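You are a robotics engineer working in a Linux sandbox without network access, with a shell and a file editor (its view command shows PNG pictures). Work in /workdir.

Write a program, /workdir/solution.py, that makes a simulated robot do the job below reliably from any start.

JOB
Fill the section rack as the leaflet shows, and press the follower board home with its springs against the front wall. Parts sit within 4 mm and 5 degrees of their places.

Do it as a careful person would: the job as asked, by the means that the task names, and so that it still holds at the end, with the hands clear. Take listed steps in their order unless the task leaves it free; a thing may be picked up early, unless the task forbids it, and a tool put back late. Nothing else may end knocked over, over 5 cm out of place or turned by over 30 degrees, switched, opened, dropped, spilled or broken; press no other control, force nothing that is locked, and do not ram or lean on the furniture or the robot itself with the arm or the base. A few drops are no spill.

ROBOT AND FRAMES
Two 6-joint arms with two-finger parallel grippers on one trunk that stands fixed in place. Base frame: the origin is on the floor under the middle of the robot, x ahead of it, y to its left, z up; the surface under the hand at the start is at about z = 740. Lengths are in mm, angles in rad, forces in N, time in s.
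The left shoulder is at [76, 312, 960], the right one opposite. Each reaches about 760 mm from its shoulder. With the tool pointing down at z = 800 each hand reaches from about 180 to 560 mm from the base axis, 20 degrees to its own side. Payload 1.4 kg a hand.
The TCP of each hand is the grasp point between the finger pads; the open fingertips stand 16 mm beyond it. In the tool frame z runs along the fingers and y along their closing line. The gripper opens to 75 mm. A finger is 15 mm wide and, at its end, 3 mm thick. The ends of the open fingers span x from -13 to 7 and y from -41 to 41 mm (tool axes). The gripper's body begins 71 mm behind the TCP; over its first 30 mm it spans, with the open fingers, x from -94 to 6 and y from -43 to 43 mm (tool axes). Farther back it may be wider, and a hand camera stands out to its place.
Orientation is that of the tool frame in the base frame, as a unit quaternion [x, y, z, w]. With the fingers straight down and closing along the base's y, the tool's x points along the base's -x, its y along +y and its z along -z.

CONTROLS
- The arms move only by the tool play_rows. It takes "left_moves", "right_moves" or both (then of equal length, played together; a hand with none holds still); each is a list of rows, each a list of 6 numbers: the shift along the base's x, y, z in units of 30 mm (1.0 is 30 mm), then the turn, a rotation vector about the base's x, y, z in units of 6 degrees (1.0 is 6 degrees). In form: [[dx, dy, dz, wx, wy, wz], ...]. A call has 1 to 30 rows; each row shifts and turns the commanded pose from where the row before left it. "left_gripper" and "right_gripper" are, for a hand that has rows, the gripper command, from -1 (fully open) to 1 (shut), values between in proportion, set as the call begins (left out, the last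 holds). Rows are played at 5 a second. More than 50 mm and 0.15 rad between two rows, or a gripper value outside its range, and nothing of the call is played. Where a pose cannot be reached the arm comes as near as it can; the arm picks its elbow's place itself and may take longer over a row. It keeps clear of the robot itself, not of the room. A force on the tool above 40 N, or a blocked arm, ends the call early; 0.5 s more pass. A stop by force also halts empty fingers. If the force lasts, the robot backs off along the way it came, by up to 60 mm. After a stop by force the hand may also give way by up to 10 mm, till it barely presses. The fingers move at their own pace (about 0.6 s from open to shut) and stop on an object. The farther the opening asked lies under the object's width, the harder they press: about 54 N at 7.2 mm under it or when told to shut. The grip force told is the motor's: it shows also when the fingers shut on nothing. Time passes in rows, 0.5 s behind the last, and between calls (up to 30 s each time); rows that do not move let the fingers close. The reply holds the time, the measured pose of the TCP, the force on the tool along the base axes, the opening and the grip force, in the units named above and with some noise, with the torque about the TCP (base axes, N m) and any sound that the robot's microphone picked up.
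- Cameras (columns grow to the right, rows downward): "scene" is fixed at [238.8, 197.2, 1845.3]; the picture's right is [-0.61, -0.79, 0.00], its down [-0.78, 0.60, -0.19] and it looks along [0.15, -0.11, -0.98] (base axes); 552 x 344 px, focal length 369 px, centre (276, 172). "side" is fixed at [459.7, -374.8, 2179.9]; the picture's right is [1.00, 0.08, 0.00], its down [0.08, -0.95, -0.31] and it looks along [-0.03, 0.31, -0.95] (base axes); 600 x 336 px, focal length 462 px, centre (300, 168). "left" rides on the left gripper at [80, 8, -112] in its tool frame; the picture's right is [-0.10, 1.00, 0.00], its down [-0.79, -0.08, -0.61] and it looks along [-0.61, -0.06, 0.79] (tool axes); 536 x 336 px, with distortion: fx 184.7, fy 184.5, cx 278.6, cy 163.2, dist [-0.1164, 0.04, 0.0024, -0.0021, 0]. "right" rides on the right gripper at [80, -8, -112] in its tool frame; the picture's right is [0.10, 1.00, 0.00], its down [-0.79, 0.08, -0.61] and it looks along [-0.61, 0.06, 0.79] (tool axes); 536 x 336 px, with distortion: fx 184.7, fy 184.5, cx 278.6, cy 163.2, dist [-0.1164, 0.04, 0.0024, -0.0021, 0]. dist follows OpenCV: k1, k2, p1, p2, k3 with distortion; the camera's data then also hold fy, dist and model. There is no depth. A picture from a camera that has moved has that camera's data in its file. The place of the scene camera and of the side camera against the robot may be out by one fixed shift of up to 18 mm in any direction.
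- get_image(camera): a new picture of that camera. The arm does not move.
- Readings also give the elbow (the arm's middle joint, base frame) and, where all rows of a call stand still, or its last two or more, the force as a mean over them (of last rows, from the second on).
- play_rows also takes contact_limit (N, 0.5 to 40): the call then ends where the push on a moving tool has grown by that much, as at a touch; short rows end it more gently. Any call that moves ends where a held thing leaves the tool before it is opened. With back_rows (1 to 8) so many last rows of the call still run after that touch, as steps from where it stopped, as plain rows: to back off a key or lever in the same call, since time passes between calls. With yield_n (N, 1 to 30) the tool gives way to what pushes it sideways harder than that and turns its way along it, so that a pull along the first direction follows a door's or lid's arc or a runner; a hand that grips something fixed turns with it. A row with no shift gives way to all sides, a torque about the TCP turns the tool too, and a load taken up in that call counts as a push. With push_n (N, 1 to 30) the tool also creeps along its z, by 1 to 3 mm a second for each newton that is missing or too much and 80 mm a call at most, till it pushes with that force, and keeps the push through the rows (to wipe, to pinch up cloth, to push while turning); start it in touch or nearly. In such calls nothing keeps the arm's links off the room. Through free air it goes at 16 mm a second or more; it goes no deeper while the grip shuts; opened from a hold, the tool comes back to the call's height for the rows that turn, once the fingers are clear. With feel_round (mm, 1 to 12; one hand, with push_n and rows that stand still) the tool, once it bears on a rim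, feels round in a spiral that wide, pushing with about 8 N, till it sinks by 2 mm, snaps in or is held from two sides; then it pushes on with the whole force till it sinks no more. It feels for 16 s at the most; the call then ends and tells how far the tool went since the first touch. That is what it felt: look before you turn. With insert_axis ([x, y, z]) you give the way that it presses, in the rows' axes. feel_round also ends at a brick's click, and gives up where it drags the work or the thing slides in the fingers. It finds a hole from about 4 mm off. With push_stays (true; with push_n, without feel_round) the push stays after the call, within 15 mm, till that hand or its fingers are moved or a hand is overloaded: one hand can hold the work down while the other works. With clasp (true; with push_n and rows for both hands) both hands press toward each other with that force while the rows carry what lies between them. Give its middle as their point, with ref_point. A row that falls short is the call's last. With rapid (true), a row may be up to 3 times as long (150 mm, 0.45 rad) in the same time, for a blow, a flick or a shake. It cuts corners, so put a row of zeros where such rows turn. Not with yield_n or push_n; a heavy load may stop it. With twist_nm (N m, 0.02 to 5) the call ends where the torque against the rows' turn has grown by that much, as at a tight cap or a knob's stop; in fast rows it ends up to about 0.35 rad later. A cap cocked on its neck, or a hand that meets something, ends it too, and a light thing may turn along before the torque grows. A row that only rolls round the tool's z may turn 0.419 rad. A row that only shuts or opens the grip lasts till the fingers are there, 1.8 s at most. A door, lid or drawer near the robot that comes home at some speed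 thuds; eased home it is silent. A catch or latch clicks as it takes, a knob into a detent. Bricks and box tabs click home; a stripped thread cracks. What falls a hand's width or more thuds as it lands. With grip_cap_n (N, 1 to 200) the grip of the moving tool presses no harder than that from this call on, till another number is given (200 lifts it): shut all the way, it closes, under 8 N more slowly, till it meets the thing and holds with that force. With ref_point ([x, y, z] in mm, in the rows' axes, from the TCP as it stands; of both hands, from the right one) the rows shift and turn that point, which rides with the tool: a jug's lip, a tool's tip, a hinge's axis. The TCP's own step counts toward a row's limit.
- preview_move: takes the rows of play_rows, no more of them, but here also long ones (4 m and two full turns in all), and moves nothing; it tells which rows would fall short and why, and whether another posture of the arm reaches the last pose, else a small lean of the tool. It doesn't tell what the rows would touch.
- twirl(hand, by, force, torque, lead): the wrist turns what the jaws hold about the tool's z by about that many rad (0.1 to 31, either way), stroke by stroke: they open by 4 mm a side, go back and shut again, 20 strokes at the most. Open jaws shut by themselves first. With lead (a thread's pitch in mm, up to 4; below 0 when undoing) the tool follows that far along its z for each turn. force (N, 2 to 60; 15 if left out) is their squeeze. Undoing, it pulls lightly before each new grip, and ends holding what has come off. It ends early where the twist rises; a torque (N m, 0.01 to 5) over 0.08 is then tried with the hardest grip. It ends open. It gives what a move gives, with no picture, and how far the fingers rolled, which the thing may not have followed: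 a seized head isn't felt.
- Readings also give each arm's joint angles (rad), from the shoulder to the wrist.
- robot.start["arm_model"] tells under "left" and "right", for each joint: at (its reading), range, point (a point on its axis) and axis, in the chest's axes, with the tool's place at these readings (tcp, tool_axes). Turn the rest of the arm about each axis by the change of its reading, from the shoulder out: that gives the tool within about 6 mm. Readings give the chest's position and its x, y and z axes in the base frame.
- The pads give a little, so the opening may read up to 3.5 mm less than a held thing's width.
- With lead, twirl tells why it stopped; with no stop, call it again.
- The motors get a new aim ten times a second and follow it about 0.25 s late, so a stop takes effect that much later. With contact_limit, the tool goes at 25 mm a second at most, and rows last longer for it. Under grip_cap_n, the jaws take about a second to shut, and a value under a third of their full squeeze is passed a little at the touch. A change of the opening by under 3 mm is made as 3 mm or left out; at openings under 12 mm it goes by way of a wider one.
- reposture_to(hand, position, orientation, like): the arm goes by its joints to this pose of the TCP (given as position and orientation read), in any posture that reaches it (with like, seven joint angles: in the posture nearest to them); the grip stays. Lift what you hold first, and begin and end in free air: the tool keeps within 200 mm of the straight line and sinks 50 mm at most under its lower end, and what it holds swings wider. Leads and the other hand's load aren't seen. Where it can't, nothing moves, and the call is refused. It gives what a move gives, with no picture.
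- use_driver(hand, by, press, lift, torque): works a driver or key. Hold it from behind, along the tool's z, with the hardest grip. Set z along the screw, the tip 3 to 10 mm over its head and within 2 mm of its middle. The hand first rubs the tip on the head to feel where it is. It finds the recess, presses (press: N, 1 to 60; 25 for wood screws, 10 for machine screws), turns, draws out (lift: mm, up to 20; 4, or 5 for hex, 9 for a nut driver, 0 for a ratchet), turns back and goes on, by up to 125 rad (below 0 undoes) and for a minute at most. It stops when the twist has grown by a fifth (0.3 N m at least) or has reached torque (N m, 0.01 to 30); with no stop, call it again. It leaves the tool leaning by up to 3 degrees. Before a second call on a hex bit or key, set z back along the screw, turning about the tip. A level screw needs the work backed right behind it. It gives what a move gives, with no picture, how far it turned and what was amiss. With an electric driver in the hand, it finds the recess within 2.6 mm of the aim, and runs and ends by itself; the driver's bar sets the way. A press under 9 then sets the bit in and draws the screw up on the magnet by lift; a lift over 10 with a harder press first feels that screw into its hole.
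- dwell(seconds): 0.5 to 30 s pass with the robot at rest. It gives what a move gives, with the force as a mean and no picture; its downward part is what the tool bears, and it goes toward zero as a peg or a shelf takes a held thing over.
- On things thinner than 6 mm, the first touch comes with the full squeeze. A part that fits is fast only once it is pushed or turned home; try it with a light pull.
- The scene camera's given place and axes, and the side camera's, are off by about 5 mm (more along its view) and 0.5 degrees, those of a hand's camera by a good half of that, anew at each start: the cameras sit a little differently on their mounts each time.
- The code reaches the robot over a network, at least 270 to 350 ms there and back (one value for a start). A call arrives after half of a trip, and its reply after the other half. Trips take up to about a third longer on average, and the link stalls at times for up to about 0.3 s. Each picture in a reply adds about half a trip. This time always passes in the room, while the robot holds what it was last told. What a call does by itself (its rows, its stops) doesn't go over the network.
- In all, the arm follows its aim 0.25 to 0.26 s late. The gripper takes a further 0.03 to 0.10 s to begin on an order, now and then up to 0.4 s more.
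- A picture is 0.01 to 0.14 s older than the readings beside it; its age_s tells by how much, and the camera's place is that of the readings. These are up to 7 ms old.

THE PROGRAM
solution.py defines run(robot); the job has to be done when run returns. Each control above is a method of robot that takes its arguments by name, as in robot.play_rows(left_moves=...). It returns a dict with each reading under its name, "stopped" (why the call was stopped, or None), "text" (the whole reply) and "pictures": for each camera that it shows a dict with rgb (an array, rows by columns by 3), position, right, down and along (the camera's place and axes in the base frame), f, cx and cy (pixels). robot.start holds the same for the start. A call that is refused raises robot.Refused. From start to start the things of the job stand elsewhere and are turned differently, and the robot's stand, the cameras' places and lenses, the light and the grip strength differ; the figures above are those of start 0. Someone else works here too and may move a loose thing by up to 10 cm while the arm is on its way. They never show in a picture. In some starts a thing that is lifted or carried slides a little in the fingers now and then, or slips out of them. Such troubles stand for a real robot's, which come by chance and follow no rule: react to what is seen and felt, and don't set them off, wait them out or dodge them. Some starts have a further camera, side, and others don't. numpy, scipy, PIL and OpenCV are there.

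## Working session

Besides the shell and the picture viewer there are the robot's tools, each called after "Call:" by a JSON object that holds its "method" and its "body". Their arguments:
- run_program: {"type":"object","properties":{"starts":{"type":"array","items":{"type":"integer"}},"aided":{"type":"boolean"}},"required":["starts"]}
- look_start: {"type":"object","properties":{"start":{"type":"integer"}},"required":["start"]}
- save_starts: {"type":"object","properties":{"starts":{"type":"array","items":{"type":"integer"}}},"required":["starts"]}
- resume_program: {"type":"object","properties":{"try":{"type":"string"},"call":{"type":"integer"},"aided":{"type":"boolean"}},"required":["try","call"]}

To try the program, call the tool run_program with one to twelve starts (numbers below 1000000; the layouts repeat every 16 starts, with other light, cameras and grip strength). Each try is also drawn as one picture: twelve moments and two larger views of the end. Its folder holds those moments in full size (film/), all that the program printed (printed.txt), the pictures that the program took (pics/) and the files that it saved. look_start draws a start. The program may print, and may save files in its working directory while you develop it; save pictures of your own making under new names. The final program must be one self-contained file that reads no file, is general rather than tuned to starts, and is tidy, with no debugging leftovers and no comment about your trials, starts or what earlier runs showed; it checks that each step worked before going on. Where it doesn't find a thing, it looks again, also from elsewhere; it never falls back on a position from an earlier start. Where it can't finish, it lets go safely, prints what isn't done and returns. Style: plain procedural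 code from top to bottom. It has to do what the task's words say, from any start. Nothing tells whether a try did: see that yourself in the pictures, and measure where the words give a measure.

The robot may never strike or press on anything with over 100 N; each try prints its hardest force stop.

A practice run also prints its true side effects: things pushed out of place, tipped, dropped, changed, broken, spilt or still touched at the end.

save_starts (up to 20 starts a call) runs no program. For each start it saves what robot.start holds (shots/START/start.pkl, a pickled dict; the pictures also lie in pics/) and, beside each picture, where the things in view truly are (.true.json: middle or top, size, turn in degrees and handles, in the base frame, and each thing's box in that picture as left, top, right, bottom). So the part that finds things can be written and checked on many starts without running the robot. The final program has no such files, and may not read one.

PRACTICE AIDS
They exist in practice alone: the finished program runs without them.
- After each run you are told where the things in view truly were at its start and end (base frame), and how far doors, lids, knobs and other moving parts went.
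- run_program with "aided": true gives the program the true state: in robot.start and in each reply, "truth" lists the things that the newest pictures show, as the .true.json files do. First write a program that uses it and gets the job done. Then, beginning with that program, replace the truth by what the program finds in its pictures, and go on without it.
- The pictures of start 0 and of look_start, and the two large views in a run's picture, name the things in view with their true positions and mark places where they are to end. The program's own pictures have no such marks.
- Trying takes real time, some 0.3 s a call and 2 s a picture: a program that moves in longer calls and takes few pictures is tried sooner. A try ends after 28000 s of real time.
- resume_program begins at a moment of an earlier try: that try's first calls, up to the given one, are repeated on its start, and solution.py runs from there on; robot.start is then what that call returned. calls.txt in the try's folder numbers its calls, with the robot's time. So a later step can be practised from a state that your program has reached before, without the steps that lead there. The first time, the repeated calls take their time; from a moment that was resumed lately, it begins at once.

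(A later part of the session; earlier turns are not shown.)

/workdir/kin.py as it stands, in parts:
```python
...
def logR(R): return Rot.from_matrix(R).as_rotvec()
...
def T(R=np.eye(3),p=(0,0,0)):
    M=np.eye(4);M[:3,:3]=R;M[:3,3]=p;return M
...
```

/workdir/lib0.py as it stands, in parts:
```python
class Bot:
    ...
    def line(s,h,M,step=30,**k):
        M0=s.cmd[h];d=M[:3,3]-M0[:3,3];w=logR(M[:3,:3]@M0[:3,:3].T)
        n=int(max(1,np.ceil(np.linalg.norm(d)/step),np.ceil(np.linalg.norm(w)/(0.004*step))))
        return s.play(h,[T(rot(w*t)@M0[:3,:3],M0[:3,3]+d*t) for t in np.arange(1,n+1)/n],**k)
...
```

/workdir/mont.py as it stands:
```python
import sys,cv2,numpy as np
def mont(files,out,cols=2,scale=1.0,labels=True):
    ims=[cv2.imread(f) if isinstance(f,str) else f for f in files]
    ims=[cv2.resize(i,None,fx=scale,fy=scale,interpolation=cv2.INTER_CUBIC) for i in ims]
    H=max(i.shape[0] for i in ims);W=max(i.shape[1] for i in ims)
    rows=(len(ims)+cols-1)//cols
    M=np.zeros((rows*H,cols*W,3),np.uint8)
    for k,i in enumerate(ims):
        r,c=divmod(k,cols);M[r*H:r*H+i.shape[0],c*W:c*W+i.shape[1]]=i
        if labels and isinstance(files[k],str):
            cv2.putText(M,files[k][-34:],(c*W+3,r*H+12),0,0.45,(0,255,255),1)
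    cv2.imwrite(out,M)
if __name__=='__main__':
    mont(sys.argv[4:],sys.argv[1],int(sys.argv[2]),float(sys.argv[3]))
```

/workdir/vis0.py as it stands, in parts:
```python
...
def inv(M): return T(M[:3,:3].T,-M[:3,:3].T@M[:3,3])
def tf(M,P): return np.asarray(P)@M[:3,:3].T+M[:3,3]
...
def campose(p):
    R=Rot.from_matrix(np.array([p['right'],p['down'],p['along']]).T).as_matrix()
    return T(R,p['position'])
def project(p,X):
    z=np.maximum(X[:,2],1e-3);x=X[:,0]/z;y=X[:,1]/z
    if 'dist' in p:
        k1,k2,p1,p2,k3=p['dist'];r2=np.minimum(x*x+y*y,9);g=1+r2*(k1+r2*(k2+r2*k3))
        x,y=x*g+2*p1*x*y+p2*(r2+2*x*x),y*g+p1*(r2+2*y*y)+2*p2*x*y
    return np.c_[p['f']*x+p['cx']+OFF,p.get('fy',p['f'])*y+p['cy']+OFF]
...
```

Call:
{"method": "run_program", "body": {"starts": [4], "aided": true}}

```text
start 4: the program ran to its end; ended at 46 s after 31 calls; force stops 0; side effects: none; picture: runs/006_start4/film.png
truly, at the start (base frame, mm): section rack middle [440.0, 129.0, 798.0], turned -89.0 degrees; separator middle [425.0, 539.0, 792.0], turned 0.0 degrees; separator middle [425.0, 506.0, 792.0], turned 0.0 degrees; separator middle [425.0, 471.0, 792.0], turned 0.0 degrees; comb section middle [542.0, 344.0, 794.0], turned 153.0 degrees; comb section middle [539.0, -92.0, 794.0], turned -103.0 degrees; comb section middle [429.0, 326.0, 794.0], turned -104.0 degrees; comb section middle [448.0, -79.0, 794.0], turned -90.0 degrees; comb section middle [346.0, 341.0, 794.0], turned -82.0 degrees; comb section middle [349.0, -112.0, 794.0], turned 108.0 degrees; comb section middle [240.0, 387.0, 794.0], turned -97.0 degrees; comb section middle [240.0, -99.0, 794.0], turned -120.0 degrees; sprung follower board middle [425.0, -204.0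, 802.0], turned -180.0 degrees
truly, at the end (base frame, mm): section rack middle [440.0, 129.0, 798.0], turned -89.0 degrees; separator middle [425.0, 539.0, 792.0], turned 0.0 degrees; separator middle [425.0, 506.0, 792.0], turned 0.0 degrees; separator middle [425.0, 471.0, 792.0], turned 0.0 degrees; comb section middle [542.0, 344.0, 794.0], turned 153.0 degrees; comb section middle [539.0, -92.0, 794.0], turned -103.0 degrees; comb section middle [429.0, 326.0, 794.0], turned -104.0 degrees; comb section middle [448.0, -79.0, 794.0], turned -90.0 degrees; comb section middle [346.0, 341.0, 794.0], turned -82.0 degrees; comb section middle [349.0, -112.0, 794.0], turned 108.0 degrees; comb section middle [240.0, 387.0, 794.0], turned -97.0 degrees; comb section middle [240.0, -99.0, 794.0], turned -120.0 degrees; sprung follower board middle [425.0, -204.0, 802.0], turned -180.0 degrees
 48.0, 108.0], 'yaw': -82.0, 'tilt': 0, 'foot_top_z': [740.0, 848.0]}, {'name': 'comb section', 'centre': [349.0, -112.0, 794.0], 'size': [108.0, 48.0, 108.0], 'yaw': 108.0, 'tilt': 0, 'foot_top_z': [740.0, 848.0]}, {'name': 'comb section', 'centre': [240.0, 387.0, 794.0], 'size': [108.0, 48.0, 108.0], 'yaw': -97.0, 'tilt': 0, 'foot_top_z': [740.0, 848.0]}, {'name': 'comb section', 'centre': [240.0, -99.0, 794.0], 'size': [108.0, 48.0, 108.0], 'yaw': -120.0, 'tilt': 0, 'foot_top_z': [740.0, 848.0]}, {'name': 'sprung follower board', 'centre': [425.0, -204.0, 802.0], 'size': [216.0, 21.0, 108.0], 'yaw': -180.0, 'tilt': 0, 'foot_top_z': [748.0, 856.0]}], 'pictures': {}}
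right [ 360.  -60. 1000.] err [ 1.1 -0.5 -5.3] [-1.2  1.2 -0.9] F [2.9, 1.7, 1.1] w 75.0 t 3.9
left [330. 110. 980.] err [ 2.3  4.  -2.2] [0.8 1.5 1.6] F [2.0, -0.5, 2.0] w 75.0 t 7.8
right [330. -40. 980.] err [-1.  -0.5  2.4] [ 1.  -0.1  0.4] F [-1.5, -2.5, -0.2] w 75.0 t 12.5
right [330. -40. 980.] err [-0.7 -0.6  2.5] [ 1.  -0.2  0.4] F [-1.1, -0.9, -1.0] w 0.0 t 15.9
right [330. -40. 980.] err [-0.6 -0.4  2.6] [ 1.  -0.2  0.4] F [-0.5, -0.7, -0.8] w 38.0 t 19.6
right [330.  -0. 960.] err [ 1.4 -3.5  5.5] [ 0.2 -1.1 -1.1] F [-3.0, -3.4, -0.9] w 38.0 t 23.9
left [200. 560. 950.] err [ 2.  -3.6 -0.7] [ 0.3 -1.1  0.5] F [-1.2, -1.7, -2.1] w 75.0 t 29.4
left [200. 560. 950.] err [ 1.3 -2.9  0. ] [ 0.2 -0.7 -1.3] F [-0.6, -1.0, -1.1] w 75.0 t 33.7
left [200. 560. 950.] err [ 1.5 -2.1  0.5] [ 0.1 -0.6 -1.2] F [-1.5, -2.1, -0.6] w 0.0 t 36.6
t: 39.1
left_position: [302.3, 398.5, 948.8]
left_orientation: [-0.026, 1.0, -0.003, -0.003]
left_wrist_force: [1.9, 0.6, 0.8]
left_wrist_torque: [-0.01, 0.02, 0.03]
left_gripper_width: 0.0
left_grasp_force: 39.1
left_joint angles: [-0.34, 0.134, 0.0, 1.808, 1.208, 1.567, -0.288]
left_elbow: [112.0, 318.1, 1222.1]
right_position: [331.6, -2.4, 965.8]
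right_orientation: [-0.702, 0.712, -0.005, 0.009]
right_wrist_force: [-1.6, -1.8, -0.6]
right_wrist_torque: [-0.01, 0.0, -0.04]
right_gripper_width: 38.0
right_grasp_force: 0.0
right_joint angles: [0.902, 0.67, 0.0, 0.986, 1.471, 1.583, -0.654]
ri
left [320. 420. 970.] err [-0.9 -3.2 -0.3] [ 0.  -0.7  0.5] F [-3.4, -2.1, -1.3] w 0.0 t 40.8
left [280. 380. 930.] err [-0.6  1.6 -0.4] [-0.6  1.1 -0.2] F [2.1, 0.6, -0.2] w 0.0 t 42.6
left [320. 420. 970.] err [-1.1 -4.1  0. ] [ 0.1 -0.7  0.6] F [-1.7, -1.6, -0.7] w 0.0 t 44.5
left [300. 400. 950.] err [-0.2  2.2 -0.7] [-0.6  1.1 -0.1] F [1.6, 1.0, 0.5] w 0.0 t 46.1
```

```bash
cd /workdir; head -2 runs/006_start4/printed.txt | sed "s/'truth.*//" | cut -c1-900; ls runs/006_start4/pics/*.png | grep -v 000_ | xargs -n1 basename | tr '\n' ' '; python3 - <<'E'
import cv2,glob
from mont import mont
F=[f for f in sorted(glob.glob('runs/006_start4/pics/*.png')) if '000_' not in f]
mont([F[i] for i in(0,3,5,6,9,11,12,13,14)],'v/a.png',3,1.1)
E
```

```text
{'stopped': None, 'text': 'every row is in reach', 'every row is in reach': '', 
{'stopped': None, 'text': 'left hand would fall short: row 1, 2, 3 (row 1: joint 4 at its end (1 is at the shoulder); short by 47.0 mm and 0.0 rad; no clear posture reaches the last pose from here)', 'left hand would fall short': 'row 1, 2, 3 (row 1: joint 4 at its end (1 is at the shoulder); short by 47.0 mm and 0.0 rad; no clear posture reaches the last pose from here)', 
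006_left.png 007_right.png 008_scene.png 010_left.png 011_scene.png 013_left.png 014_right.png 015_scene.png 017_right.png 020_left.png 021_scene.png 023_scene.png 025_scene.png 027_scene.png 028_left.png 
```

View /workdir/v/a.png

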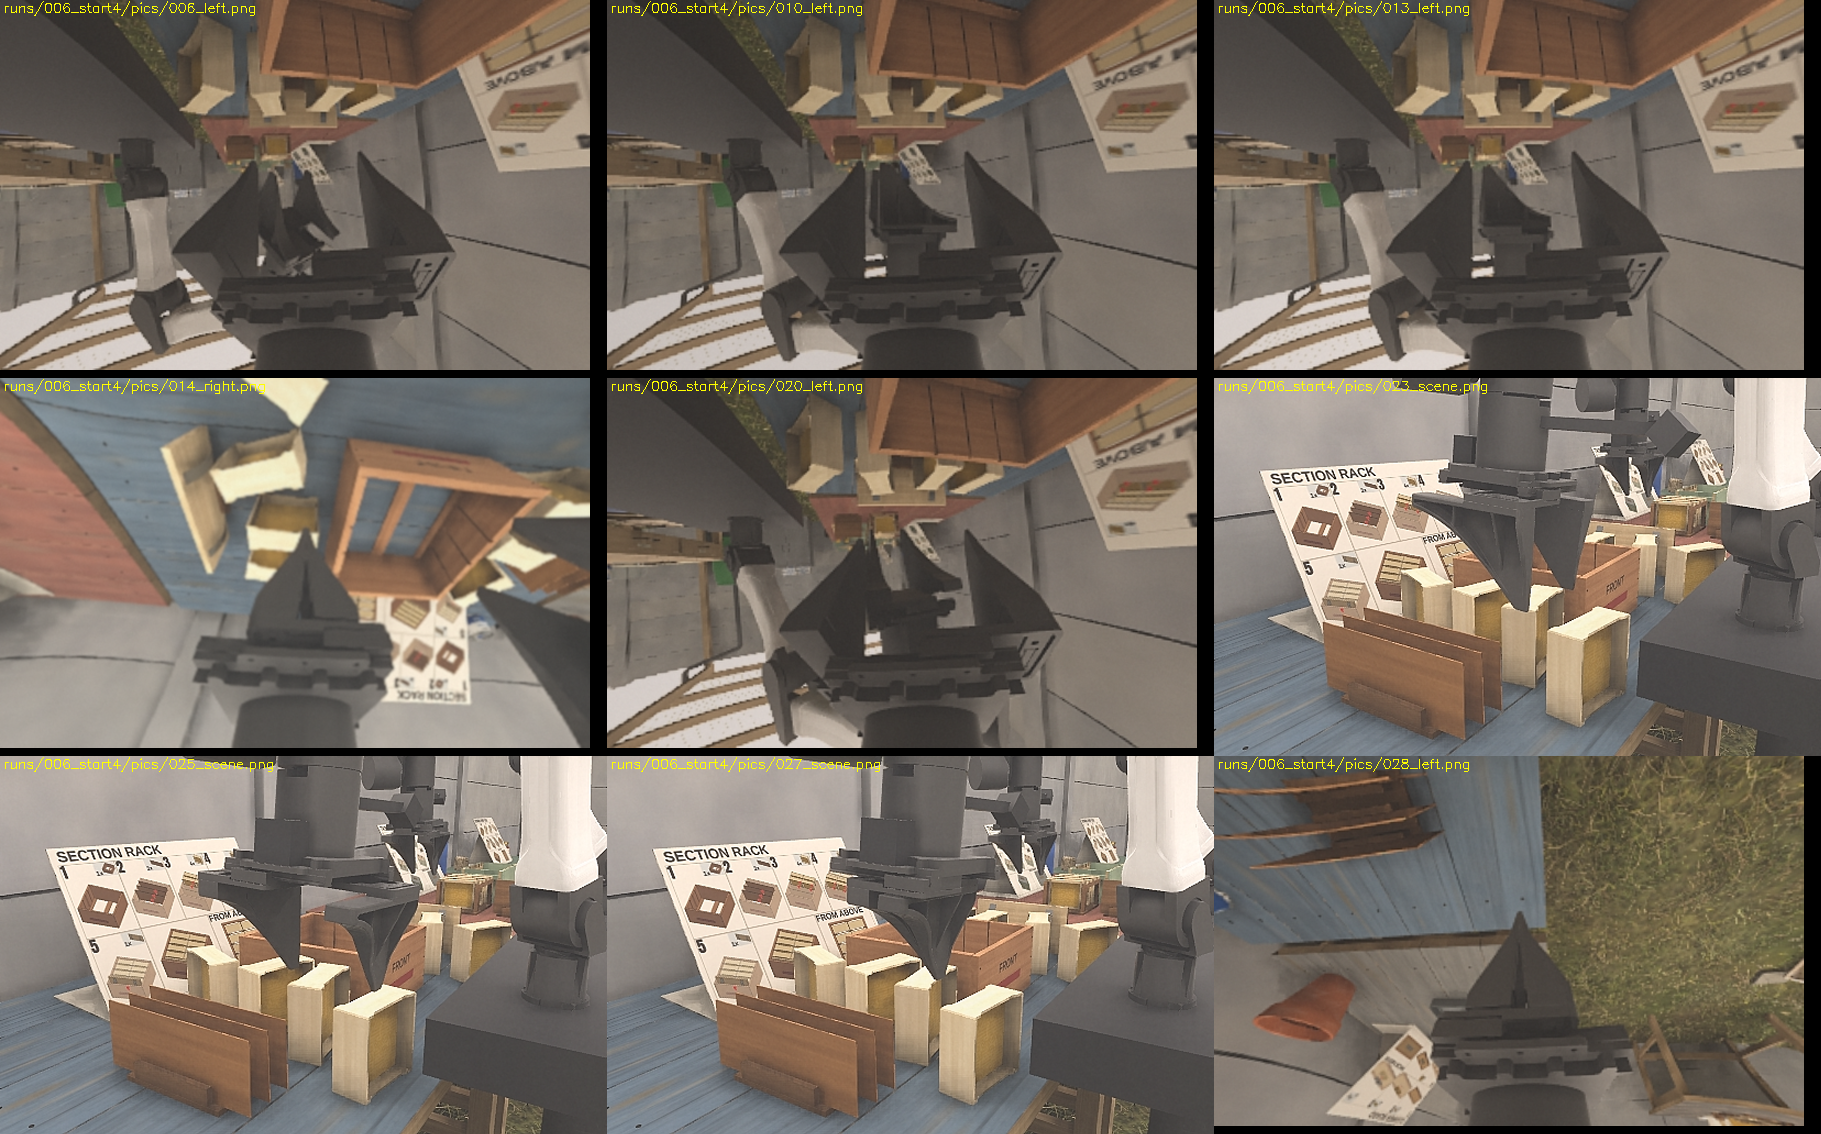

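```bash
cd /workdir; cat > t6.py <<'E'
from vis0 import *
from mont import mont
import glob
ims=[];mounts={'left':[],'right':[]}
for h in('left','right'):
    A=[];B=[]
    for f in sorted(glob.glob('shots/*/start.pkl')):
        st=pickle.load(open(f,'rb'));p=st['pictures'][h]
        tool=T(Rot.from_quat(st[h+'_orientation']).as_matrix(),st[h+'_position'])
        Mt=inv(tool)@campose(p);mounts[h].append(np.r_[Mt[:3,3],np.degrees(logR(Mt[:3,:3]))])
        y,z=np.meshgrid(np.arange(-90,90,.2),np.arange(30,-80,-.2))
        X=np.c_[np.full(y.size,6.5),y.ravel(),z.ravel()]
        uv=project(p,tf(inv(Mt),X)).astype(np.float32).reshape(*y.shape,2)
        A.append(cv2.remap(p['rgb'][...,::-1],uv[...,0],uv[...,1],cv2.INTER_LINEAR));B.append(p['rgb'][...,::-1])
    print(h,np.round(np.mean(mounts[h],0),2),np.round(np.std(mounts[h],0),2))
    im=np.clip(np.median(A,0)*1.6,0,255).astype(np.uint8)
    for v in range(-80,90,10):cv2.line(im,(int((v+90)*5),0),(int((v+90)*5),550),(0,255,255) if v==0 else (0,140,0),1);cv2.putText(im,str(v),(int((v+90)*5),12),0,.35,(0,0,255))
    for v in range(-70,30,10):cv2.line(im,(0,int((30-v)*5)),(900,int((30-v)*5)),(0,255,255) if v==0 else (0,140,0),1);cv2.putText(im,str(v),(0,int((30-v)*5)),0,.35,(0,0,255))
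    ims.append(im)
    if h=='left':
        im2=np.clip(A[0]*1.6,0,255).astype(np.uint8)
        b=cv2.resize(np.clip(np.median(B,0)*1.6,0,255).astype(np.uint8)[116:336,100:460],None,fx=2.5,fy=2.5)
mont(ims+[b,im2],'v/a.png',2)
E
python3 t6.py
```

```text
left [  80.05    7.77 -110.76  -28.45  -31.36   91.78] [0.26 0.35 0.21 0.07 0.07 0.08]
right [  79.92   -7.85 -111.4   -30.57  -27.7    81.12] [0.5  0.36 0.42 0.06 0.06 0.07]
```

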